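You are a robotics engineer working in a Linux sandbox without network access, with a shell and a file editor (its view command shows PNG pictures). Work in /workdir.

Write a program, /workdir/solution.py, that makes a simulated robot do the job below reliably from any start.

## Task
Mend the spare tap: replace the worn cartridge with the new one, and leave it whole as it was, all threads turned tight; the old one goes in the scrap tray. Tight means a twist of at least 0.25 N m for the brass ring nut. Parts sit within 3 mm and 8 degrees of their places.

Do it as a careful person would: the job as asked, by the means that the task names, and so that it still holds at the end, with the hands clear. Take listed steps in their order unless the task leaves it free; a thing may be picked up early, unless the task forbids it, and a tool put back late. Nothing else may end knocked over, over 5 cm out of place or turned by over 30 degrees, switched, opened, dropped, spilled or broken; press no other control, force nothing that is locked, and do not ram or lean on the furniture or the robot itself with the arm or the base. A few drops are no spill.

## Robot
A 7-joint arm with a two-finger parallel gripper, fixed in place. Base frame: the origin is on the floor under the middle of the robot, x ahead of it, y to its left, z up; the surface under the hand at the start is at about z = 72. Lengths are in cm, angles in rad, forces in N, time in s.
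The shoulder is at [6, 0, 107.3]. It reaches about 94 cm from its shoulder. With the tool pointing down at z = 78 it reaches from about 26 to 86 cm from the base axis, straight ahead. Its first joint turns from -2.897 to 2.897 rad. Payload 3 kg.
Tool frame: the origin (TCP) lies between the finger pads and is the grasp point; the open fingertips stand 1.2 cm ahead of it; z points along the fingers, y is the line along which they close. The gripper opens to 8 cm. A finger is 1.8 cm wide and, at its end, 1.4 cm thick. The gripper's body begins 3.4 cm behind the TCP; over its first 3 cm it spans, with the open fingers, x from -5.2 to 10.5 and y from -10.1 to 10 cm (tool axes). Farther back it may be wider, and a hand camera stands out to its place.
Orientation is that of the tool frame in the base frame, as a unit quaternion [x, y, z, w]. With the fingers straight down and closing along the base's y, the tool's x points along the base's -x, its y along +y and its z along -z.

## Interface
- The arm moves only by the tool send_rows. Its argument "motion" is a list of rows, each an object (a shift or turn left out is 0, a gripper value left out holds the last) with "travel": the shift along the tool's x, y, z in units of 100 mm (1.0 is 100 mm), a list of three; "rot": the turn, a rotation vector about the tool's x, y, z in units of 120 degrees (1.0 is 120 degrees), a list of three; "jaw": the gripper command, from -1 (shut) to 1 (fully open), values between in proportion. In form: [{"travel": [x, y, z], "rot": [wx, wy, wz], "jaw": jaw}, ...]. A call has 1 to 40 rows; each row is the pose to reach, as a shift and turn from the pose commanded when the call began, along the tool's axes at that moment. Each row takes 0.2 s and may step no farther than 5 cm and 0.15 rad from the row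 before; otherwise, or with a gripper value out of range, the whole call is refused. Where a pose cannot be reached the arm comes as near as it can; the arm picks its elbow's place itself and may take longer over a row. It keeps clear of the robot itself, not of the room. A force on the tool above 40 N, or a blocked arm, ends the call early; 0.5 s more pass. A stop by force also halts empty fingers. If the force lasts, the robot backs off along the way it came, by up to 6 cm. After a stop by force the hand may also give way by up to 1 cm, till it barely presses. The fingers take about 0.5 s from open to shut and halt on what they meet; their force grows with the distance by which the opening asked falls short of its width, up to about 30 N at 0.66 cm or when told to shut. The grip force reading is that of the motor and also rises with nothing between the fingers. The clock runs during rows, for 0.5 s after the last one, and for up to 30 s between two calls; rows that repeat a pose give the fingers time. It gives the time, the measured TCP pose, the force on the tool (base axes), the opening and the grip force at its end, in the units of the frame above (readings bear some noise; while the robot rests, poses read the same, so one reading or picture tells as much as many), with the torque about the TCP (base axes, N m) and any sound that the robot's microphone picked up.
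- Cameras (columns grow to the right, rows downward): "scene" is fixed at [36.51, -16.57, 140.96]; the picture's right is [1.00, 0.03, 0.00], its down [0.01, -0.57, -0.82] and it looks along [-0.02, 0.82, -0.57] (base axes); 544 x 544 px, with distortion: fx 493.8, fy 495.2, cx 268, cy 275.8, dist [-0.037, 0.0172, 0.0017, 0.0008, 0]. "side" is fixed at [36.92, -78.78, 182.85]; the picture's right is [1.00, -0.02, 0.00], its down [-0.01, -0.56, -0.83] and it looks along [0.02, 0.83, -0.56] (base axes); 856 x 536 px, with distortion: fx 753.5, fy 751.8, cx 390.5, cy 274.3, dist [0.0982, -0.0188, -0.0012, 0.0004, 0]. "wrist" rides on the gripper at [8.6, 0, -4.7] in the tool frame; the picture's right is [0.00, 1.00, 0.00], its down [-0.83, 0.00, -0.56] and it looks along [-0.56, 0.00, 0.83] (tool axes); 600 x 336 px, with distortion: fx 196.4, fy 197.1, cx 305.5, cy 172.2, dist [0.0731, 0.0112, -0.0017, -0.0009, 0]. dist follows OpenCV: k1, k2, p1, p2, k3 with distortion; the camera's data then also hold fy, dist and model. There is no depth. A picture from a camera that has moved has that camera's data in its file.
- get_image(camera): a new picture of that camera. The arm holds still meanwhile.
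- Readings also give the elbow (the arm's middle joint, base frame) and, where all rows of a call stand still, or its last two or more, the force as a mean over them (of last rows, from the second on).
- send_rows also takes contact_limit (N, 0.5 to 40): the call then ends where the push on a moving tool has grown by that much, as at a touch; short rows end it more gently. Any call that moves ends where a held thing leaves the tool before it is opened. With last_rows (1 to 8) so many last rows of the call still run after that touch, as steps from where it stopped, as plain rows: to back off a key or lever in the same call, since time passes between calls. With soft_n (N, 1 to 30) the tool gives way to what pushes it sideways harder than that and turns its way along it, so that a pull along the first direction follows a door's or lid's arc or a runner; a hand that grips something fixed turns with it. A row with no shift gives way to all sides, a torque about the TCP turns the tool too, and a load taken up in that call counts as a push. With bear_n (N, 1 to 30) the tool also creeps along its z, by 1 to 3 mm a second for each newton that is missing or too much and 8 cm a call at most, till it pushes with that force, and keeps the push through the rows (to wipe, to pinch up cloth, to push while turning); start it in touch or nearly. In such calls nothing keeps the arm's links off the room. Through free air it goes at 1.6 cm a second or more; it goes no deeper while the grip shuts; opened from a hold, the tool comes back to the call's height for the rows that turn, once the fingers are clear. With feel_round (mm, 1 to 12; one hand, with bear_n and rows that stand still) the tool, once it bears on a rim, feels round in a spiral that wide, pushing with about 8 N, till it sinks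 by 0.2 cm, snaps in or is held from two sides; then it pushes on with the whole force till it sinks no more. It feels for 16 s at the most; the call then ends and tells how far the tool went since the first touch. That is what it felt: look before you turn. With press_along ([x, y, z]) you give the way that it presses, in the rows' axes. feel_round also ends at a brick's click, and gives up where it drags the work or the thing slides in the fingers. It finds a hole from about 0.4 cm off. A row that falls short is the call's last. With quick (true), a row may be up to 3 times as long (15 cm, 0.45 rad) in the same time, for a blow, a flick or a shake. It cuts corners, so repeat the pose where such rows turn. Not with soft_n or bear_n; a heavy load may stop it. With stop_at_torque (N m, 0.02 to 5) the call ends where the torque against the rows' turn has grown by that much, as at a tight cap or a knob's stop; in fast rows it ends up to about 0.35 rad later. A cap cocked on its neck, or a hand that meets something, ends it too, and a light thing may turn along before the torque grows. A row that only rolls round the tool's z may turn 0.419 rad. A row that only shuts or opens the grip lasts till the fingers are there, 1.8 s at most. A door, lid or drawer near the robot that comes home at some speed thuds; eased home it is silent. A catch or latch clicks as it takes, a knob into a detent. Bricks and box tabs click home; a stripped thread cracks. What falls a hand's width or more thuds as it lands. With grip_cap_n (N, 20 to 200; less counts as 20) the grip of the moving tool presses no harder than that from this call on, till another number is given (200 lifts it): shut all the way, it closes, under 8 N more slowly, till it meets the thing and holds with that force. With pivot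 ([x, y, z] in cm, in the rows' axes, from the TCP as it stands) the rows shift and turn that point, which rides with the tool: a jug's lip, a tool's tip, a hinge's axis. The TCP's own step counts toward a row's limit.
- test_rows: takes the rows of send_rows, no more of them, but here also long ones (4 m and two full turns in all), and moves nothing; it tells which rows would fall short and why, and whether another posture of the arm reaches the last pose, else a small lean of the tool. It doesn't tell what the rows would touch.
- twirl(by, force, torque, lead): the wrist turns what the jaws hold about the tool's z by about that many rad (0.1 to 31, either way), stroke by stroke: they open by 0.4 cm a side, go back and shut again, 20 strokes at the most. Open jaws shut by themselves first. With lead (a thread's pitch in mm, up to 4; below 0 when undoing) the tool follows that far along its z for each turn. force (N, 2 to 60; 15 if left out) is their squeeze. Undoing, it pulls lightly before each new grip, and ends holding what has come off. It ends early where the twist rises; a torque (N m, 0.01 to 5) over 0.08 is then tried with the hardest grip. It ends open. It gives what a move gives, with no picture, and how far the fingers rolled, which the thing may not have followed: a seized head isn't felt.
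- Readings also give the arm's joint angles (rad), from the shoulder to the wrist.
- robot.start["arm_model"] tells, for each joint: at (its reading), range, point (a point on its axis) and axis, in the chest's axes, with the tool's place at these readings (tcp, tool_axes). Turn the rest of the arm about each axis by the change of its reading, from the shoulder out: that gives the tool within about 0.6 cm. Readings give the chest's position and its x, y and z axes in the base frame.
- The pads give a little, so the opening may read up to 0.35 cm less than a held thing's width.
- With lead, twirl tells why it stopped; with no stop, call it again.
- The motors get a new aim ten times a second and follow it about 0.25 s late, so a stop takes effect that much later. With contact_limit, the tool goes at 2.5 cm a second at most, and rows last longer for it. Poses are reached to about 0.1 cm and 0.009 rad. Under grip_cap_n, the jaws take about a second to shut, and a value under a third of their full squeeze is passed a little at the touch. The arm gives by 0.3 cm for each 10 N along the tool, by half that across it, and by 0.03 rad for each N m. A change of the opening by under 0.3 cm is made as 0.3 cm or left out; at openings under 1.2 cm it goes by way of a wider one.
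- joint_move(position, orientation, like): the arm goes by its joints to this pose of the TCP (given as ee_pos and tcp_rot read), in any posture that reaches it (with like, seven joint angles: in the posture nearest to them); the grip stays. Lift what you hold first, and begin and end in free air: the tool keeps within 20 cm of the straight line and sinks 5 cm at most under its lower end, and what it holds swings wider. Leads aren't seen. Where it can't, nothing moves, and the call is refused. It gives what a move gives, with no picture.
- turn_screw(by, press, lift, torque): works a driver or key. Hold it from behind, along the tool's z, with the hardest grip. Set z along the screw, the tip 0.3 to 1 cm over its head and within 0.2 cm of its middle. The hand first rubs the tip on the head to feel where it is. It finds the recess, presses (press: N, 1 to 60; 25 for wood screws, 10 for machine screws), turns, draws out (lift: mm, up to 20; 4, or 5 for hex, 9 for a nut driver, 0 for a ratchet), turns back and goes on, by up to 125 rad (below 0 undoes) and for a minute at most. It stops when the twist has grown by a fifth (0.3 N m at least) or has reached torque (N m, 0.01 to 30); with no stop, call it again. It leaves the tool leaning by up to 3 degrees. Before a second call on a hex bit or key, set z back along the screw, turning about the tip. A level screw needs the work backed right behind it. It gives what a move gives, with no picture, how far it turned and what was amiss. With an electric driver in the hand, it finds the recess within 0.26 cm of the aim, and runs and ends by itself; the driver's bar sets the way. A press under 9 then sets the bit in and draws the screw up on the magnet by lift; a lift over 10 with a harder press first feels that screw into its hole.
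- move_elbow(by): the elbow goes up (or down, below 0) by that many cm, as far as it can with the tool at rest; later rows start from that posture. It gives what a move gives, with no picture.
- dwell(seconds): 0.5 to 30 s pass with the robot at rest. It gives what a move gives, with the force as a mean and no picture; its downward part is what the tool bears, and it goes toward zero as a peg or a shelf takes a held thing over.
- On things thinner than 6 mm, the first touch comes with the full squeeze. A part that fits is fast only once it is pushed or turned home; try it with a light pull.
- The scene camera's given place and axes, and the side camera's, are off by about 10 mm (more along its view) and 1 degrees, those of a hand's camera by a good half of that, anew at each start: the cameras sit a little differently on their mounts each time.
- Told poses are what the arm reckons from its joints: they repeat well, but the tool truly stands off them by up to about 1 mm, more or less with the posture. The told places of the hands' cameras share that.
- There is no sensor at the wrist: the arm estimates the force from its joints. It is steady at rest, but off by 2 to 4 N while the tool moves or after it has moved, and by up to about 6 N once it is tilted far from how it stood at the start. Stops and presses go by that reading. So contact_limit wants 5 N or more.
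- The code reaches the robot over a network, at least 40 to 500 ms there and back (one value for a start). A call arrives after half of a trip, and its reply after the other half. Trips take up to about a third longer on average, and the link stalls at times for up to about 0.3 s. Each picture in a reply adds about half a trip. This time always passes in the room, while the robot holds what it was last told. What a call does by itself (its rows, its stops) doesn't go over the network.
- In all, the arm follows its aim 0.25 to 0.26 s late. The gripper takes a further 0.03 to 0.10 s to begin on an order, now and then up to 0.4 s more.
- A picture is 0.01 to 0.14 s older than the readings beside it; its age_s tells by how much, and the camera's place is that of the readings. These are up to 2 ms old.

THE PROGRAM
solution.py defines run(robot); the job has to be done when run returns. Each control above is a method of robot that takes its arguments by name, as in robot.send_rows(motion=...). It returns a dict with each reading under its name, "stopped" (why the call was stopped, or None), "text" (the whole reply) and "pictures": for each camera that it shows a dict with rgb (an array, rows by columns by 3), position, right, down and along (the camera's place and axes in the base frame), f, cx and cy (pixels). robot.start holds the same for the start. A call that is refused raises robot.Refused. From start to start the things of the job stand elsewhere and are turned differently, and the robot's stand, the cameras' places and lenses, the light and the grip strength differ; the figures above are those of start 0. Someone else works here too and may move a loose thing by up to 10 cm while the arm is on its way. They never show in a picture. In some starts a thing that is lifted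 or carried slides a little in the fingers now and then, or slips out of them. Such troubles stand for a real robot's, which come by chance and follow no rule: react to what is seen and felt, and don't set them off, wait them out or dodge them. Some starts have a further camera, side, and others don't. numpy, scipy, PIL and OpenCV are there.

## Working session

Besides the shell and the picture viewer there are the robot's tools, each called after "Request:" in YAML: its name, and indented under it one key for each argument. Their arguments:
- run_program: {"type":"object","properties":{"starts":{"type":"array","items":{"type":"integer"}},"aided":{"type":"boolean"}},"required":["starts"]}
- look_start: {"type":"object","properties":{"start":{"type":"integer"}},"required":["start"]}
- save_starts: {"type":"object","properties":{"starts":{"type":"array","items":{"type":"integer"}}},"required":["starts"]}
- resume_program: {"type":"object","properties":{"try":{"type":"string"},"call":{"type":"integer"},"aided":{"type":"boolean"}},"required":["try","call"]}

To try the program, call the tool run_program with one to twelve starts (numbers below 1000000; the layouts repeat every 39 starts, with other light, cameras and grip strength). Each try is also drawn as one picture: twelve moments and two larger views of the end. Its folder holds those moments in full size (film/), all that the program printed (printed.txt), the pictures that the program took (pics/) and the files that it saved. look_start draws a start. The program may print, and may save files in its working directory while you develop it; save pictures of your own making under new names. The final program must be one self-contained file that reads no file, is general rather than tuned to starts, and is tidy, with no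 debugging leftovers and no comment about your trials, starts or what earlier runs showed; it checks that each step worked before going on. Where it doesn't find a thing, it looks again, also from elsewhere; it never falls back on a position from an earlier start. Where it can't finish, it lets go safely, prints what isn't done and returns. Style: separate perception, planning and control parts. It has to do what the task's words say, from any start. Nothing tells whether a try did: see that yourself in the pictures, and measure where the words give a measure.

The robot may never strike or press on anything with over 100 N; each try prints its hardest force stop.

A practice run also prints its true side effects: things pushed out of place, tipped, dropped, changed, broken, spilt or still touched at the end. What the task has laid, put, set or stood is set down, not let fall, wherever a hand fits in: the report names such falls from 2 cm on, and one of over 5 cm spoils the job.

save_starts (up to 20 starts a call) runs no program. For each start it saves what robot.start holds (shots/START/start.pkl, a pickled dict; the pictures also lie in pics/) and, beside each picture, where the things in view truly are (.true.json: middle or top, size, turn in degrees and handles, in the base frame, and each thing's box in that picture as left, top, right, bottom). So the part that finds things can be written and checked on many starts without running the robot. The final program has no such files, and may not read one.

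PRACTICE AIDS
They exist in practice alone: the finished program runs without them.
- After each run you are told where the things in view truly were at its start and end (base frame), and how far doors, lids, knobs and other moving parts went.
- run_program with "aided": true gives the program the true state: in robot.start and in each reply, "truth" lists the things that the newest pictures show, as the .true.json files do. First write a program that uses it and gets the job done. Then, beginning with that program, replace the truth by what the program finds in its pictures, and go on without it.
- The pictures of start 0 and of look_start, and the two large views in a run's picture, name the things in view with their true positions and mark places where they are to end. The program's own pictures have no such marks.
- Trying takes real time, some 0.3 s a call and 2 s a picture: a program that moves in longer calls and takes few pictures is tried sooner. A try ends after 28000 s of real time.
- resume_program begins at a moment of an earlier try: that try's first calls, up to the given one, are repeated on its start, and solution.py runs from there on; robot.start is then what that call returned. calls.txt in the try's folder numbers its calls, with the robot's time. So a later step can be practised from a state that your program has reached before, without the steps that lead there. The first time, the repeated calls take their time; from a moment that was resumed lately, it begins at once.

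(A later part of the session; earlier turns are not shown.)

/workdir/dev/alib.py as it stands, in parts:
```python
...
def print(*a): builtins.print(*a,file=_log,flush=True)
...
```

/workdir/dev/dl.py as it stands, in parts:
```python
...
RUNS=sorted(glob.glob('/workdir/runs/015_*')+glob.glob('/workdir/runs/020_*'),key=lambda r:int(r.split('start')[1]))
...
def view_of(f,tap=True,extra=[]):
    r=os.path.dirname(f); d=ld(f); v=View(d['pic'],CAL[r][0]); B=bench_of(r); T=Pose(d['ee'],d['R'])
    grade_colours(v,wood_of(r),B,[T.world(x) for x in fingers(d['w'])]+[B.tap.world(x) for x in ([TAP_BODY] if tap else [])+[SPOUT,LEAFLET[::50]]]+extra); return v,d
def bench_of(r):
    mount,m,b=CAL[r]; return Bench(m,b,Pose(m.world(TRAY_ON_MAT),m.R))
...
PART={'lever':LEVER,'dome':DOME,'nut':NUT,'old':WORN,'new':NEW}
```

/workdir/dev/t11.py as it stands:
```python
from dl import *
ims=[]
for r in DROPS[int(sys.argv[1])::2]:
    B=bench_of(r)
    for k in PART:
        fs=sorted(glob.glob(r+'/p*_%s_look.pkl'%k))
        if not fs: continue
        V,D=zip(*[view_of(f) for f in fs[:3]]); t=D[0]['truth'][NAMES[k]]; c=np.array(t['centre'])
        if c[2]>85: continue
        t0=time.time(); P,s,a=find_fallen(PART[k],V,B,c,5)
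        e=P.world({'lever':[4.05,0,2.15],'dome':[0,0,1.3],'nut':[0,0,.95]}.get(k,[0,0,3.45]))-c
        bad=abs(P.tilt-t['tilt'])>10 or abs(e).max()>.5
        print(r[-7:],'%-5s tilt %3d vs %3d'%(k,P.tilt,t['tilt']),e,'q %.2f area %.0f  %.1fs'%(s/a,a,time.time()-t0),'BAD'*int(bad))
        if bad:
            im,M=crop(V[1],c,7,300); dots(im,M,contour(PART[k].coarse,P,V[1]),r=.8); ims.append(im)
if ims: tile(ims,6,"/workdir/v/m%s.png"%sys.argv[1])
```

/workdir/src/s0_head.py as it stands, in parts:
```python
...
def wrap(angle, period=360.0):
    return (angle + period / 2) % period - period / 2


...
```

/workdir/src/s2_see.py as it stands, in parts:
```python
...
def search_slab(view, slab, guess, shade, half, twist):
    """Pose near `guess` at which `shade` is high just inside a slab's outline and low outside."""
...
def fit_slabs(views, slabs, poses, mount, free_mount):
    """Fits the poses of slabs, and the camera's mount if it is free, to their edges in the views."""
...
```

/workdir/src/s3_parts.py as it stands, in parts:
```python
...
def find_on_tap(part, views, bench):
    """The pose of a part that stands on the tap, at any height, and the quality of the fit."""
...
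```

```bash
cd /workdir/dev && export OMP_NUM_THREADS=1 OPENBLAS_NUM_THREADS=1; (python t11.py 0 > /tmp/a.txt & python t11.py 1 > /tmp/b.txt; wait; cat /tmp/a.txt /tmp/b.txt | grep -E "BAD|old"); cat > t13.py <<'E'
from dl import *
rows={}
for r in RUNS[::2]:
    B=bench_of(r)
    for tag,ks in(('lever_on_tap',['lever']),('dome_on_tap',['dome','lever']),('nut_on_tap',['nut','dome','lever']),('old_on_tap',['old','nut','dome']),('new_fitted',['new','nut']),('dome_fitted',['dome','lever'])):
        for f in glob.glob(r+'/p*_%s.pkl'%tag):
            v,d=view_of(f,tap=False)
            g,_=search_slab(v,BLOCK,B.block,1-v.green,1.6,12); B.block=fit_slabs([v],[BLOCK],[g],CAL[r][0],False)[0][0]
            for k in ks:
                P,s,a=find_on_tap(PART[k],[v],B); rows.setdefault((tag,k),[]).append([P.p[2]-73-PART[k].seat,s/a,wrap(P.yaw-B.tap.yaw)])
for k,v in rows.items(): v=np.array(v); print(k,'dz',np.percentile(v[:,0],[0,50,100]),'q',np.percentile(v[:,1],[0,50,100]),'yaw',np.percentile(v[:,2],[0,50,100]))
E
python t13.py
```

```text
_start0 old   tilt  90 vs  90 [ 0.14  0.05 -0.15] q 0.63 area 23  1.7s 
_start3 lever tilt  90 vs  90 [-3.59 -0.97  4.37] q 0.55 area 8  4.3s BAD
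_start3 old   tilt  90 vs  90 [ 0.08  0.08 -0.05] q 0.70 area 23  1.8s 
_start8 old   tilt  91 vs  90 [-0.07  0.09 -0.05] q 0.69 area 23  1.7s 
start13 old   tilt  65 vs  63 [-0.05  0.18  0.01] q 0.56 area 22  1.8s 
start22 old   tilt  92 vs  90 [0.   0.01 0.05] q 0.59 area 21  1.8s 
_start2 old   tilt  86 vs  83 [ 0.14  0.13 -0.34] q 0.63 area 22  1.2s 
_start7 old   tilt  91 vs  90 [-0.08 -0.03  0.05] q 0.57 area 23  1.7s 
_start9 old   tilt  93 vs  90 [-0.06 -0.15 -0.04] q 0.62 area 21  1.7s 
start20 old   tilt   5 vs   0 [-0.26  0.22  0.11] q 0.16 area 14  1.7s 
start29 lever tilt  95 vs  90 [-3.04  0.99  4.44] q 0.61 area 7  3.7s BAD
start29 old   tilt  89 vs  90 [-0.06  0.02 -0.14] q 0.67 area 23  1.8s 
('lever_on_tap', 'lever') dz [-0.6  -0.39  4.96] q [-0.08  0.36  0.46] yaw [-31.28   0.96   2.18]
('dome_on_tap', 'dome') dz [-0.39 -0.29 -0.2 ] q [0.29 0.4  0.49] yaw [-6.41  6.87 15.85]
('dome_on_tap', 'lever') dz [3.3  4.27 5.05] q [-0. -0.  0.] yaw [-94.14 -87.93 122.52]
('nut_on_tap', 'nut') dz [-0.9  -0.81 -0.26] q [0.36 0.39 0.44] yaw [-3.1   5.56 14.88]
('nut_on_tap', 'dome') dz [4.57 5.5  5.53] q [-1.69 -1.13 -0.06] yaw [-7.84 -1.74  0.39]
('nut_on_tap', 'lever') dz [3.38 4.14 4.57] q [-0.03 -0.01  0.05] yaw [-174.51  -87.58  171.29]
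('old_on_tap', 'old') dz [-0.3  -0.09  0.11] q [0.04 0.06 0.09] yaw [-68.27 123.92 143.61]
('old_on_tap', 'nut') dz [-1.68 -1.37  5.52] q [-0.29 -0.21 -0.18] yaw [-22.55  -8.23   3.97]
('old_on_tap', 'dome') dz [4.94 5.53 5.53] q [-0.2  -0.2  -0.19] yaw [-18.77  -2.    -2.  ]
('new_fitted', 'new') dz [-0.29 -0.17  2.92] q [0.05 0.25 0.36] yaw [-148.63  -34.71   35.28]
('new_fitted', 'nut') dz [-1.96 -1.49 -0.75] q [-0.4  -0.29 -0.21] yaw [-16.36  -8.47   0.57]
('dome_fitted', 'dome') dz [-0.28 -0.12  5.4 ] q [-0.2   0.54  0.6 ] yaw [-11.75   3.01   9.3 ]
('dome_fitted', 'lever') dz [5.18 5.52 5.53] q [-0.08 -0.02 -0.  ] yaw [ 62.41  77.03 138.  ]
```

```bash
cd /workdir && ls src dev runs | head -100 && cat src/s0_head.py src/s1_shapes.py
```

```text
dev:
a1.py
a2.py
alib.py
ba.py
cal.pkl
col.py
dl.py
e1.py
e10.py
e11.py
e12.py
e13.py
e14.py
e15.py
e2.py
e3.py
e4.py
e5.py
e6.py
e7.py
e8.py
e9.py
fit0.py
mk.sh
mont.py
ov0.py
ov1.py
ov2.py
t1.py
t10.py
t11.py
t12.py
t13.py
t2.py
t3.py
t4.py
t5.py
t6.py
t7.py
t8.py
t9.py
x0.npy
xlib.py

runs:
003_start0
004_start0
005_start0
006_start0
007_start0
008_start0
009_start0
010_start0
011_start0
012_start0
013_start0
014_start1
014_start2
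015_start1
015_start2
015_start3
015_start4
015_start5
015_start6
016_start1
017_start1
018_start1
019_start1
020_start10
020_start11
020_start12
020_start13
020_start14
020_start15
020_start16
020_start17
020_start18
020_start7
020_start8
020_start9
021_start4
022_start0
022_start13
022_start2
022_start20
022_start22
022_start29
022_start3
022_start7
022_start8
022_start9

src:
s0_head.py
s1_shapes.py
s2_see.py
s3_parts.py
"""Mend the spare tap: strip it, change the cartridge and build it up again.

Lengths are in cm and angles in degrees unless a name says otherwise. The file has four parts:
the shapes of the things, perception, planning and control.
"""
from dataclasses import dataclass

import cv2
import numpy as np
from scipy.ndimage import gaussian_filter1d
from scipy.optimize import least_squares
from scipy.spatial.transform import Rotation

UP = np.array([0.0, 0.0, 1.0])


class Trouble(Exception):
    """A step did not work and cannot be put right."""


def unit(vector):
    return vector / (np.linalg.norm(vector, axis=-1, keepdims=True) + 1e-12)


def heading(azimuth):
    """The level direction at this azimuth."""
    return np.array([np.cos(np.radians(azimuth)), np.sin(np.radians(azimuth)), 0.0])


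def azimuth_of(vector):
    return float(np.degrees(np.arctan2(vector[1], vector[0])))


def wrap(angle, period=360.0):
    return (angle + period / 2) % period - period / 2


def turn(axis, angle):
    """Rotation matrices about one axis, for one angle or many."""
    return Rotation.from_rotvec(np.multiply.outer(np.radians(angle), axis)).as_matrix()


def at_height(point, z):
    return np.array([point[0], point[1], z])


def lattice(*axes):
    return np.stack(np.meshgrid(*axes, indexing="ij"), -1).reshape(-1, len(axes))


def span(half, step):
    count = int(round(half / step))
    return step * np.arange(-count, count + 1)


@dataclass
class Pose:
    """A frame: its origin and its axes (as columns)."""

    p: np.ndarray
    R: np.ndarray

    def __matmul__(self, other):
        return Pose(self.p + self.R @ other.p, self.R @ other.R)

    def inverse(self):
        return Pose(-self.R.T @ self.p, self.R.T)

    def world(self, points):
        return np.asarray(points, float) @ self.R.T + self.p

    def local(self, points):
        return (np.asarray(points, float) - self.p) @ self.R

    def shifted(self, by):
        return Pose(self.p + by, self.R)

    @property
    def yaw(self):
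        return azimuth_of(self.R[:, 0])

    @property
    def tilt(self):
        return float(np.degrees(np.arccos(np.clip(self.R[2, 2], -1, 1))))


def standing(point, yaw):
    return Pose(np.asarray(point, float), turn(UP, yaw))


# ----------------------------------------------------------------------------------------------
# Shapes
# ----------------------------------------------------------------------------------------------

TABLE_Z = 72.0


@dataclass
class Slab:
    """A flat box with rounded edges; its frame lies in the middle of its underside."""

    length: float
    width: float
    height: float
    corner: float
    top_round: float
    foot_round: float

    def inset(self, local):
        """How far points lie inside the plan of the slab; negative outside."""
        return (np.array([self.length, self.width]) / 2 - np.abs(local[..., :2])).min(-1)

    def corners(self):
        return lattice([-0.5, 0.5], [-0.5, 0.5], [0.0, 1.0]) * [self.length, self.width, self.height]

    def outline(self, eye, count):
        """Points of the outline seen from `eye`, with their directions along and across it."""
        half = np.array([self.length, self.width, 0.0]) / 2
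        out = np.repeat([[0.0, -1, 0], [1, 0, 0], [0, 1, 0], [-1, 0, 0]], count, 0)
        along = np.cross(UP, out)
        share = np.tile((np.arange(count) + 0.5) * 2 / count - 1, 4)[:, None]
        points = out * half + along * (half - self.corner) * share
        near = ((eye - points) * out).sum(1) > 0
        radius = np.where(near, self.foot_round, self.top_round)[:, None]
        points = points - radius * out
        points[:, 2] = np.where(near, self.foot_round, self.height - self.top_round)
        across = unit(np.cross(along, points - eye))
        across *= np.sign((across * out).sum(1))[:, None]
        return points + radius * across, along, across


MAT = Slab(52.0, 24.0, 1.0, 2.5, 0.29, 0.12)
BLOCK = Slab(17.0, 12.0, 4.6, 0.7, 0.65, 0.56)
TRAY = Slab(11.0, 10.0, 2.2, 1.5, 0.1, 0.3)
MAT_Z = TABLE_Z + MAT.height
BLOCK_TOP_Z = MAT_Z + 4.5
TRAY_FLOOR_Z = MAT_Z + 0.4
TRAY_WALL = 0.6
TAP_ON_BLOCK = np.array([-2.0, 0.0, 0.0])
TRAY_ON_MAT = np.array([19.5, -6.0, MAT.height])


def drum(points, radius, low, high, rounding=0.0):
    """Signed distance from an upright cylinder with a rounded top edge."""
    out = np.hypot(points[..., 0], points[..., 1]) - radius + rounding
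    over = points[..., 2] - high + rounding
    shell = np.hypot(np.maximum(out, 0), np.maximum(over, 0)) + np.minimum(np.maximum(out, over), 0)
    return np.maximum(shell - rounding, low - points[..., 2])


def brick(points, centre, half):
    return (np.abs(points - centre) - half).max(-1)


def lever_solids(points):
    """The lever has its blade towards x."""
    cap = np.linalg.norm(points - [0, 0, -0.45], axis=-1) - 3.95
    side = drum(points, 2.2, 0, 9) + 0.2 * np.clip(points[..., 2] - 1.95, 0, 1) ** 2
    hub = np.maximum(np.maximum(side, cap), -drum(points, 1.3, -1, 1.0))
    flat = (points - [1.8, 0, 2.7]) @ turn([0, -1, 0], 9.5)
    blade = np.maximum(drum(flat - np.clip(flat * [1, 0, 0], 0, 7.4), 1.15, -0.6, 0), -flat[..., 0])
    return {"chrome": np.minimum(hub, blade)}


def dome_solids(points):
    hollow = np.minimum(drum(points, 2.5, -1, 2.1), drum(points, 1.3, -1, 9))
    return {"chrome": np.maximum(drum(points, 2.75, 0, 2.55, 0.6), -hollow)}


def nut_solids(points):
    hollow = np.minimum(drum(points, 2.0, -1, 1.5), drum(points, 1.3, -1, 9))
    return {"brass": np.maximum(drum(points, 2.42, 0, 1.9), -hollow)}


def cartridge_solids(colour):
    """A cartridge has its rib towards x."""
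    def solids(points):
        body = np.minimum(drum(points, 1.75, 0, 3.6), drum(points, 1.2, 0, 5.0))
        stem, rib = brick(points, [0, 0, 5.9], [0.45, 0.45, 1.0]), brick(points, [1.7, 0, 1.6], [0.25, 0.2, 1.5])
        return {colour: body, "white": np.minimum(stem, rib)}
    return solids


class Skin:
    """Points spread evenly over a part, with their normals, materials and lines of sight."""

    SIGHTS = unit(lattice(*[np.linspace(-1, 1, 8)] * 3))

    def __init__(self, solids, spacing):
        def distance(points):
            return np.min(list(solids(points).values()), 0)

        def slope(points):
            return unit(np.stack([distance(points + d) - distance(points - d) for d in 0.01 * np.eye(3)], -1))

        askew = turn(unit(np.array([1.0, 2.0, 3.0])), 50)
        cells = lattice(*[span(12, 3 * spacing)] * 3) @ askew
        cells = cells[np.abs(distance(cells)) < 3 * spacing]
        grid = (cells[:, None] + lattice(*[span(spacing, spacing)] * 3) @ askew).reshape(-1, 3)
        points = grid[np.abs(distance(grid)) < spacing / 2]
        self.normals = slope(points)
        points = points - self.normals * distance(points)[:, None]
        on_face = np.abs(distance(points)) < 0.01
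        self.points, self.normals = points[on_face], self.normals[on_face]
        self.materials = list(solids(self.points))
        self.material = np.argmin(list(solids(self.points).values()), 0)
        self.weight = spacing ** 2 * np.where(np.array(self.materials)[self.material] == "white", 3.0, 1.0)
        self.open = self.normals @ self.SIGHTS.T > -0.2
        for length in (0.5, 0.9, 1.4, 2.0, 2.7, 3.5, 4.5):
            self.open &= distance((self.points + 0.1 * self.normals)[:, None] + length * self.SIGHTS) > 0
        self.inner = (self.normals[:, :2] * self.points[:, :2]).sum(1) < -1.5

    def clear(self, directions):
        """Whether the part itself leaves each point in sight from its direction."""
        cube = directions / np.abs(directions).max(-1, keepdims=True)
        cell = np.rint((cube + 1) * 3.5).astype(int) @ [64, 8, 1]
        return self.open[np.arange(len(self.points)), cell]


@dataclass(eq=False)
class Part:
    """A part of the tap; its frame lies in the middle of its foot.

    `middle` is the height of its bulk, `seat` that of its foot over the tap's when it is home,
    `grip` and `width` tell where the fingers hold it for fitting, and `holds` lists the heights
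    and widths at which they can take it in any other way.
    """

    name: str
    solids: object
    middle: float
    seat: float
    grip: float
    width: float
    holds: tuple
    keyed: bool

    def __post_init__(self):
        self.coarse, self.fine = Skin(self.solids, 0.6), Skin(self.solids, 0.22)
        self.centre = self.middle * UP


CARTRIDGE = dict(middle=2.2, seat=9.2, grip=6.35, width=0.9, holds=((4.5, 2.4), (2.4, 3.5)), keyed=True)
LEVER = Part("lever", lever_solids, 2.0, 13.85, 1.75, 4.4, ((1.75, 4.4), (0.8, 4.4)), True)
DOME = Part("dome", dome_solids, 1.3, 11.2, 1.85, 5.5, ((1.7, 5.5), (0.9, 5.5)), False)
NUT = Part("ring nut", nut_solids, 0.95, 11.3, 1.7, 4.9, ((1.6, 4.9), (0.95, 4.9), (0.25, 4.9)), False)
WORN = Part("worn cartridge", cartridge_solids("brown"), **CARTRIDGE)
NEW = Part("new cartridge", cartridge_solids("blue"), **CARTRIDGE)
SLOT_AZIMUTH = -90.0


def block_of(low, high, step):
    """Points that fill a box."""
    return lattice(*[np.linspace(a, b, int(np.ceil((b - a) / step)) + 1) for a, b in zip(low, high)])


def rod(start, end, radius):
    """Points that fill a level-ended rod."""
    disc = block_of([-radius, -radius, 0], [radius, radius, 0], 0.3)
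    disc = disc[np.linalg.norm(disc, axis=1) <= radius]
    return (np.linspace(start, end, 30)[:, None] + disc).reshape(-1, 3)


def fingers(opening):
    """Points of the two fingers, in the tool's frame."""
    finger = np.vstack([block_of([-0.9, 0, -1.0], [0.9, 1.4, 1.2], 0.5), block_of([-1.1, 0.3, -3.4], [1.1, 2.8, -1.3], 0.6)])
    return [(finger + [0, opening / 2, 0]) * [1, side, 1] for side in (-1, 1)]


TAP_BODY = rod([0, 0, 4.5], [0, 0, 12.6], 2.9)
SPOUT = np.vstack([rod([2, 0, 8.3], [16, 0, 11.8], 1.3), rod([2, 0, 6.1], [16, 0, 8.0], 1.3)])
LEAFLET = block_of([-32, 0, 0], [34, 26, 0], 0.3)
LEAFLET = LEAFLET + [0, 13, 0] + np.outer(np.minimum(2.0 * LEAFLET[:, 1], 28), UP)
```

```bash
cd /workdir && cat src/s2_see.py src/s3_parts.py
```

```text
# ----------------------------------------------------------------------------------------------
# Perception
# ----------------------------------------------------------------------------------------------


def soft(value, width):
    return 0.5 + 0.5 * np.tanh(value / width)


def lookup(image, pixels):
    """Interpolated values of an image at pixel positions; zero outside of it."""
    flat = pixels.reshape(-1, 2).astype(np.float32)
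    padded = np.vstack([flat, np.zeros((1024 - len(flat) % 1024, 2), np.float32)])
    values = cv2.remap(image, padded.reshape(-1, 1024, 2), None, cv2.INTER_LINEAR)
    return values.reshape(len(padded), -1)[:len(flat)].reshape(pixels.shape[:-1] + image.shape[2:])


class View:
    """One picture with its camera."""

    def __init__(self, picture, mount=np.zeros(6)):
        self.rgb = picture["rgb"].astype(np.float32)
        axes = np.column_stack([picture["right"], picture["down"], picture["along"]])
        self.told = Pose(np.array(picture["position"], float), Rotation.from_matrix(axes).as_matrix())
        self.focal = np.array([picture["f"], picture.get("fy", picture["f"])])
        self.centre = np.array([picture["cx"], picture["cy"]])
        self.lens = np.array(picture.get("dist", np.zeros(5)), float)
        self.size = np.array(self.rgb.shape[1::-1])
        self.remount(mount)
        logs = np.log(cv2.GaussianBlur(self.rgb, (0, 0), 0.7) + 6)
        self.redness, self.blueness = logs[..., 0] - logs[..., 1], logs[..., 2] - logs[..., 1]
        self.green = soft(-self.redness - self.blueness - 0.22, 0.06) * soft(0.03 - self.redness, 0.05)
        self.red = soft(self.redness - 0.45, 0.1) * soft(self.redness + self.blueness - 0.35, 0.1)

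    def remount(self, mount):
        """Corrects the told place of the camera by a shift and a rotation vector (rad)."""
        self.pose = self.told @ Pose(mount[:3], Rotation.from_rotvec(mount[3:]).as_matrix())

    def project(self, points):
        local = self.pose.local(points)
        depth = np.maximum(local[..., 2], 0.01)
        x, y = np.clip(local[..., 0] / depth, -3, 3), np.clip(local[..., 1] / depth, -3, 3)
        k1, k2, p1, p2, k3 = self.lens
        square = x * x + y * y
        gain = np.maximum(1 + square * (k1 + square * (k2 + square * k3)), 0.8)
        bent = [x * gain + 2 * p1 * x * y + p2 * (square + 2 * x * x),
                y * gain + 2 * p2 * x * y + p1 * (square + 2 * y * y)]
        return np.stack(bent, -1) * self.focal + self.centre

    def shows(self, pixels, margin=0):
        return ((pixels > margin) & (pixels < self.size - 1 - margin)).all(-1)


def search_mat(views, around):
    """Rough pose of the mat, by matching its plan to the pictures laid flat on the table."""
    steps = span(100, 1.0)
    floor = np.append(lattice(steps, steps) + around[:2], np.full((len(steps) ** 2, 1), MAT_Z), 1)
    plan = sum(lookup(np.dstack([v.green, v.red]), v.project(floor)) for v in views) / len(views)
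    plan = plan.reshape(len(steps), len(steps), 2)
    reach = span(34, 1.0)
    patch = lattice(reach, reach, [0.0]).reshape(len(reach), len(reach), 3)
    best = (-np.inf, None)
    for yaw in np.arange(0, 360, 3.0):
        local = patch @ turn(UP, yaw)
        tray = soft(TRAY.inset(local - TRAY_ON_MAT), 1.0)
        green = 2.0 * soft(MAT.inset(local), 1.0) * (1 - tray) - soft(MAT.inset(local) + 4, 1.0)
        fit = cv2.matchTemplate(plan, np.dstack([green, 2.0 * tray]).astype(np.float32), cv2.TM_CCORR)
        if fit.max() > best[0]:
            cell = np.array(np.unravel_index(fit.argmax(), fit.shape)) + len(reach) // 2
            best = (fit.max(), standing(at_height(around[:2] + steps[cell], TABLE_Z), yaw))
    return best[1] if best[0] > 150 else None


def search_slab(view, slab, guess, shade, half, twist):
    """Pose near `guess` at which `shade` is high just inside a slab's outline and low outside."""
    best, fit = guess, 0.0
    for reach, step, swing in ((half, 0.8, twist), (0.9, 0.3, 3.0), (0.3, 0.1, 1.0)):
        moves = lattice(span(reach, step), span(reach, step), span(swing, 5 * step))
        points, _, across = slab.outline(best.local(view.pose.p), 10)
        rim = np.stack([points - across * (0.2 + step / 2), points + across * (0.2 + step / 2)])
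        placed = np.einsum("nij,skj->nski", turn(UP, best.yaw + moves[:, 2]), rim)
        pixels = view.project(placed + (best.p + moves * [1, 1, 0])[:, None, None])
        values, seen = lookup(shade, pixels), view.shows(pixels).all(1)
        fits = ((values[:, 0] - values[:, 1]) * seen).mean(1)
        move, fit = moves[fits.argmax()], fits.max()
        best = standing(best.p + move * [1, 1, 0], best.yaw + move[2])
    return best, fit


def trace_outline(view, slab, pose, reach):
    """Edges between green and not green near a slab's outline: which, where and their normals."""
    points, along, across = slab.outline(pose.local(view.pose.p), 40)
    pixels = view.project(pose.world(points))
    tangent = unit(view.project(pose.world(points + 0.01 * along)) - pixels)
    normal = tangent[:, ::-1] * [1, -1]
    normal *= np.sign(((view.project(pose.world(points + 0.01 * across)) - pixels) * normal).sum(1))[:, None]
    if slab is not MAT:
        normal = -normal
    offsets = span(reach + 3, 0.5)
    line = pixels[:, None] + offsets[:, None] * normal[:, None]
    profile = np.mean([lookup(view.rgb[..., 0], line + k * tangent[:, None]) for k in (-1, 0, 1)], 0)
    slope = 2 * gaussian_filter1d(profile, 1.5, axis=1, order=1)
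    green = lookup(view.green, line)
    strength = slope[:, 6:-6] * ((green[:, :-12] > 0.5) & (green[:, 12:] < 0.5))
    peak = strength.argmax(1) + 6
    before, top, after = (slope[np.arange(len(peak)), peak + k] for k in (-1, 0, 1))
    found = (strength.max(1) > 4) & (top >= before) & (top >= after) & view.shows(pixels, reach + 4)
    offset = offsets[peak] + 0.25 * (before - after) / (before - 2 * top + after - 1e-9)
    return found, (pixels + offset[:, None] * normal)[found], normal[found]


def fit_slabs(views, slabs, poses, mount, free_mount):
    """Fits the poses of slabs, and the camera's mount if it is free, to their edges in the views."""
    values = np.concatenate([mount] + [[*pose.p[:2], pose.yaw] for pose in poses])
    first = 0 if free_mount else 6

    def unpack(free):
        values[first:] = free
        for view in views:
            view.remount(values[:6])
        return [standing([x, y, pose.p[2]], yaw) for (x, y, yaw), pose in zip(values[6:].reshape(-1, 3), poses)]

    def misfit(free):
        errors = []
        for slab, pose, traced in zip(slabs, unpack(free), edges):
            for view, (found, pixels, normals) in zip(views, traced):
                points = slab.outline(pose.local(view.pose.p), 40)[0][found]
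                errors.append(((view.project(pose.world(points)) - pixels) * normals).sum(1))
        return np.concatenate(errors)

    for reach in (9, 5, 3, 2) if free_mount else (4, 2):
        edges = [[trace_outline(view, slab, pose, reach) for view in views]
                 for slab, pose in zip(slabs, unpack(values[first:]))]
        if min(sum(found.sum() for found, _, _ in traced) for traced in edges) < 25:
            return None
        result = least_squares(misfit, values[first:].copy(), loss="cauchy", f_scale=reach / 6)
        fitted = unpack(result.x)
    return fitted, values[:6].copy(), np.median(np.abs(result.fun)), len(result.fun)


class Bench:
    """Where the mat, the tap's block and the tray stand."""

    def __init__(self, mat, block, tray):
        self.mat, self.block, self.tray = mat, block, tray

    @property
    def tap(self):
        return Pose(self.block.world(TAP_ON_BLOCK), self.block.R)

    def ground(self, points, margin=0.0):
        """Height of what lies under the points, with every step widened by `margin`."""
        height = np.where(MAT.inset(self.mat.local(points)) > -margin, MAT_Z, TABLE_Z)
        in_tray = TRAY.inset(self.tray.local(points))
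        height = np.where(in_tray > -margin, MAT_Z + TRAY.height, height)
        height = np.where(in_tray > TRAY_WALL + margin, TRAY_FLOOR_Z, height)
        return np.where(BLOCK.inset(self.block.local(points)) > -margin, BLOCK_TOP_Z, height)


def covered(view, solids):
    """Mask of the pixels that these convex clouds of points cover."""
    mask = np.zeros(view.redness.shape, np.uint8)
    for points in solids:
        points = points[view.pose.local(points)[:, 2] > 1.0]
        if len(points) > 2:
            cv2.fillConvexPoly(mask, cv2.convexHull(np.rint(view.project(points)).astype(np.int32)), 1)
    return cv2.dilate(mask, np.ones((3, 3))) > 0


def grade_colours(view, wood, bench, clutter):
    """Notes in the view how well each pixel fits each material, from -1 to 1.

    Colours are taken relative to `wood`, that of the table. `clutter` lists known things that
    could be mistaken for the part.
    """
    def disc(diameter):
        size = int(diameter * view.focal[0] / (view.pose.p[2] - TABLE_Z)) | 1
        return cv2.getStructuringElement(cv2.MORPH_ELLIPSE, (size, size))

    red, blue = view.redness - wood[0], view.blueness - wood[1]
    lit = soft(view.rgb[..., 1] - 22, 8)
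    grey = soft(blue - 0.1, 0.04) * soft(0.42 - blue, 0.08) * soft(red + 0.27, 0.05) * soft(0.06 - red, 0.05)
    wide = cv2.morphologyEx((grey > 0.3).astype(np.uint8), cv2.MORPH_OPEN, np.ones(disc(6.0).shape))
    grey = grey * (1 - cv2.dilate(wide, disc(1.0)))
    scale = soft(-red - 0.05, 0.02) * soft(red + 0.2, 0.05) * soft(0.17 - blue, 0.04)
    brown = soft(red - 0.05, 0.03) * soft(0.35 - red, 0.05) * soft(blue + 0.3, 0.05)
    brown = np.where(covered(view, [bench.block.world(BLOCK.corners())]), 0.5, brown)
    brown = cv2.morphologyEx(cv2.medianBlur(np.maximum(brown, scale).astype(np.float32), 3), cv2.MORPH_CLOSE, disc(0.7))
    grades = {"chrome": 1.5 * (2 * grey - 1) * lit - 0.5, "white": 2 * grey * lit - 1, "brown": 2 * brown - 1,
              "brass": 2 * soft(-blue - 0.28, 0.08) - 1, "blue": 2 * soft(blue - 0.42, 0.12) - 1}
    hidden = covered(view, clutter)
    view.grades = {name: np.where(hidden & (name != "blue"), -0.2, grade).astype(np.float32)
                   for name, grade in grades.items()}


def agreement(skin, views, places, turns):
    """For many poses: the area of a part whose colour the views bear out, and its area in sight.

    Chrome counts only where it mirrors what is above it; elsewhere it looks like the table.
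    """
    points, normals, turns = (a.astype(np.float32) for a in (skin.points, skin.normals, turns))
    world = points @ turns.transpose(0, 2, 1) + places[:, None].astype(np.float32)
    open_upwards = turns[:, 2, 2:] < 0
    support = area = 0.0
    for view in views:
        eye = np.einsum("nij,ni->nj", turns, view.pose.p - places).astype(np.float32)
        sight = unit(eye[:, None] - points)
        facing = np.einsum("nki,ki->nk", sight, normals)
        weight = np.maximum(facing, 0) * skin.clear(sight) * skin.weight * (~skin.inner | open_upwards)
        if "chrome" in skin.materials:
            mirrored = 2 * facing * (turns[:, 2] @ normals.T) - np.einsum("nki,ni->nk", sight, turns[:, 2])
            weight = weight * soft(mirrored + 2 * skin.inner, 0.2)
        pixels = view.project(world)
        for index, name in enumerate(skin.materials):
            made_of = skin.material == index
            support = support + (weight[:, made_of] * lookup(view.grades[name], pixels[:, made_of])).sum(1)
        area = area + weight.sum(1)
    return support / len(views), area / len(views)


def settle(skin, bench, places, turns):
    """The places, raised or lowered till the part rests on what is under it."""
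    world = skin.points @ turns.transpose(0, 2, 1) + places[:, None]
    return places + UP * (bench.ground(world, -0.4) - world[..., 2]).max(1)[:, None]


def climb(rate, middles, turns, shift, twist, rounds, brood=24):
    """Improves each of some poses by trying ever smaller random changes; the best comes first."""
    dice = np.random.default_rng(0)
    each = np.arange(len(middles))
    for scale in np.geomspace(1, 0.12, rounds):
        change = dice.normal(size=(len(each), brood, 6)) * scale * np.r_[shift, np.radians(twist)]
        change *= dice.random(change.shape) < 0.6
        change[:, 0] = 0
        moved = middles[:, None] + change[..., :3]
        turned = Rotation.from_rotvec(change[..., 3:].reshape(-1, 3)).as_matrix().reshape(-1, brood, 3, 3) @ turns[:, None]
        marks = rate(moved.reshape(-1, 3), turned.reshape(-1, 3, 3)).reshape(-1, brood)
        pick = marks.argmax(1)
        middles, turns, marks = moved[each, pick], turned[each, pick], marks[each, pick]
    order = np.argsort(-marks)
    return middles[order], turns[order]


def spots(part, views, bench, around, reach, count):
    """The likeliest places for the middle of a part, from where the views show its colour."""
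    steps = span(reach, 0.5)
    cells = lattice(steps, steps, [0.0]) + at_height(around, 0)
    cells[:, 2] = bench.ground(cells) + 2.2
    disc = cv2.getStructuringElement(cv2.MORPH_ELLIPSE, (9, 9)).astype(np.float32)
    plan = np.mean([lookup(v.grades[part.fine.materials[0]], v.project(cells)) for v in views], 0)
    plan = cv2.filter2D(plan.reshape(len(steps), -1), -1, disc / disc.sum(), borderType=cv2.BORDER_CONSTANT).ravel()
    found = []
    for _ in range(count):
        found.append(cells[plan.argmax()])
        plan[np.linalg.norm(cells[:, :2] - found[-1][:2], axis=1) < 3.0] = -np.inf
    return np.array(found)


def fit_pose(part, views, bench, middles, turns, twist):
    """The resting pose that the views bear out best, starting from the given ones, and its quality."""
    def places(skin, middles, turns):
        return settle(skin, bench, middles - turns @ part.centre, turns)

    def rater(skin):
        return lambda middles, turns: agreement(skin, views, places(skin, middles, turns), turns)[0]

    marks = np.concatenate([rater(part.coarse)(middles[i:i + 500], turns[i:i + 500]) for i in range(0, len(turns), 500)])
    chosen = []
    for i in np.argsort(-marks):
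        if len(chosen) < 12 and all(np.linalg.norm(middles[i] - middles[j]) + 4 * np.linalg.norm(turns[i] - turns[j]) > 2.5 for j in chosen):
            chosen.append(i)
    middles, turns = climb(rater(part.coarse), middles[chosen], turns[chosen], [0.8, 0.8, 0], twist, 12)
    middles, turns = climb(rater(part.fine), middles[:2], turns[:2], [0.15, 0.15, 0], np.divide(twist, 4), 8)
    place = places(part.fine, middles[:1], turns[:1])
    support, area = agreement(part.fine, views, place, turns[:1])
    return Pose(place[0], turns[0]), float(support[0]), float(area[0])


def find_upright(part, views, bench, around, reach):
    yaws = turn(UP, np.arange(0, 360, 15.0) if part.keyed else [0.0])
    middles = spots(part, views, bench, around, reach, 4)
    return fit_pose(part, views, bench, np.repeat(middles, len(yaws), 0), np.tile(yaws, (len(middles), 1, 1)), [0, 0, 12 * part.keyed])


def find_fallen(part, views, bench, around, reach):
    leans = [(azimuth, tilt) for tilt in np.arange(0, 181, 22.5)
             for azimuth in np.linspace(0, 360, 1 + int(15 * np.sin(np.radians(tilt))), endpoint=False)]
    rolls = np.arange(0, 360, 20.0 if part is LEVER else 60.0) if part.keyed else [0.0]
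    turns = Rotation.from_euler("ZYZ", [(a, t, roll) for a, t in leans for roll in rolls], degrees=True).as_matrix()
    middles = spots(part, views, bench, around, reach, 3)
    return fit_pose(part, views, bench, np.repeat(middles, len(turns), 0), np.tile(turns, (len(middles), 1, 1)), [14, 14, 14])


def find_on_tap(part, views, bench):
    """The pose of a part that stands on the tap, at any height, and the quality of the fit."""
    tries = lattice(part.seat + np.arange(-1.0, 4.5, 0.1), np.arange(0, 360, 10.0) if part.keyed else [0.0])
    places, turns = bench.tap.p + np.outer(tries[:, 0], UP), turn(UP, bench.tap.yaw + tries[:, 1])
    best = agreement(part.coarse, views, places, turns)[0].argmax()
    places, turns = climb(lambda p, t: agreement(part.fine, views, p, t)[0], places[[best]], turns[[best]], [0, 0, 0.2], [0, 0, 5], 8)
    support, area = agreement(part.fine, views, places, turns)
    return Pose(places[0], turns[0]), float(support[0]), float(area[0])


def find_rib(views, foot):
    """Azimuth of the pale rib on the upright blue cartridge, or None if no view shows it."""
    azimuths = np.arange(0, 360, 2.0)
    out = turn(UP, azimuths)[:, :, 0]
    points = foot + 1.9 * out[:, None] + np.outer(np.linspace(0.7, 2.9, 8), UP)
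    pale = weight = 0.0
    for view in views:
        pixels = view.project(points)
        colour = lookup(view.rgb, pixels)
        bright = np.log(colour[..., 0] + 6).mean(1)
        facing = np.maximum(out @ unit(view.pose.p - foot - 2 * UP) - 0.1, 0) * view.shows(pixels).all(1)
        pale = pale + facing * (bright - np.maximum(np.roll(bright, 10), np.roll(bright, -10)))
        weight = weight + facing
    pale = gaussian_filter1d(pale / (weight + 0.05), 1.5, mode="wrap")
    return azimuths[pale.argmax()], pale.max()
```

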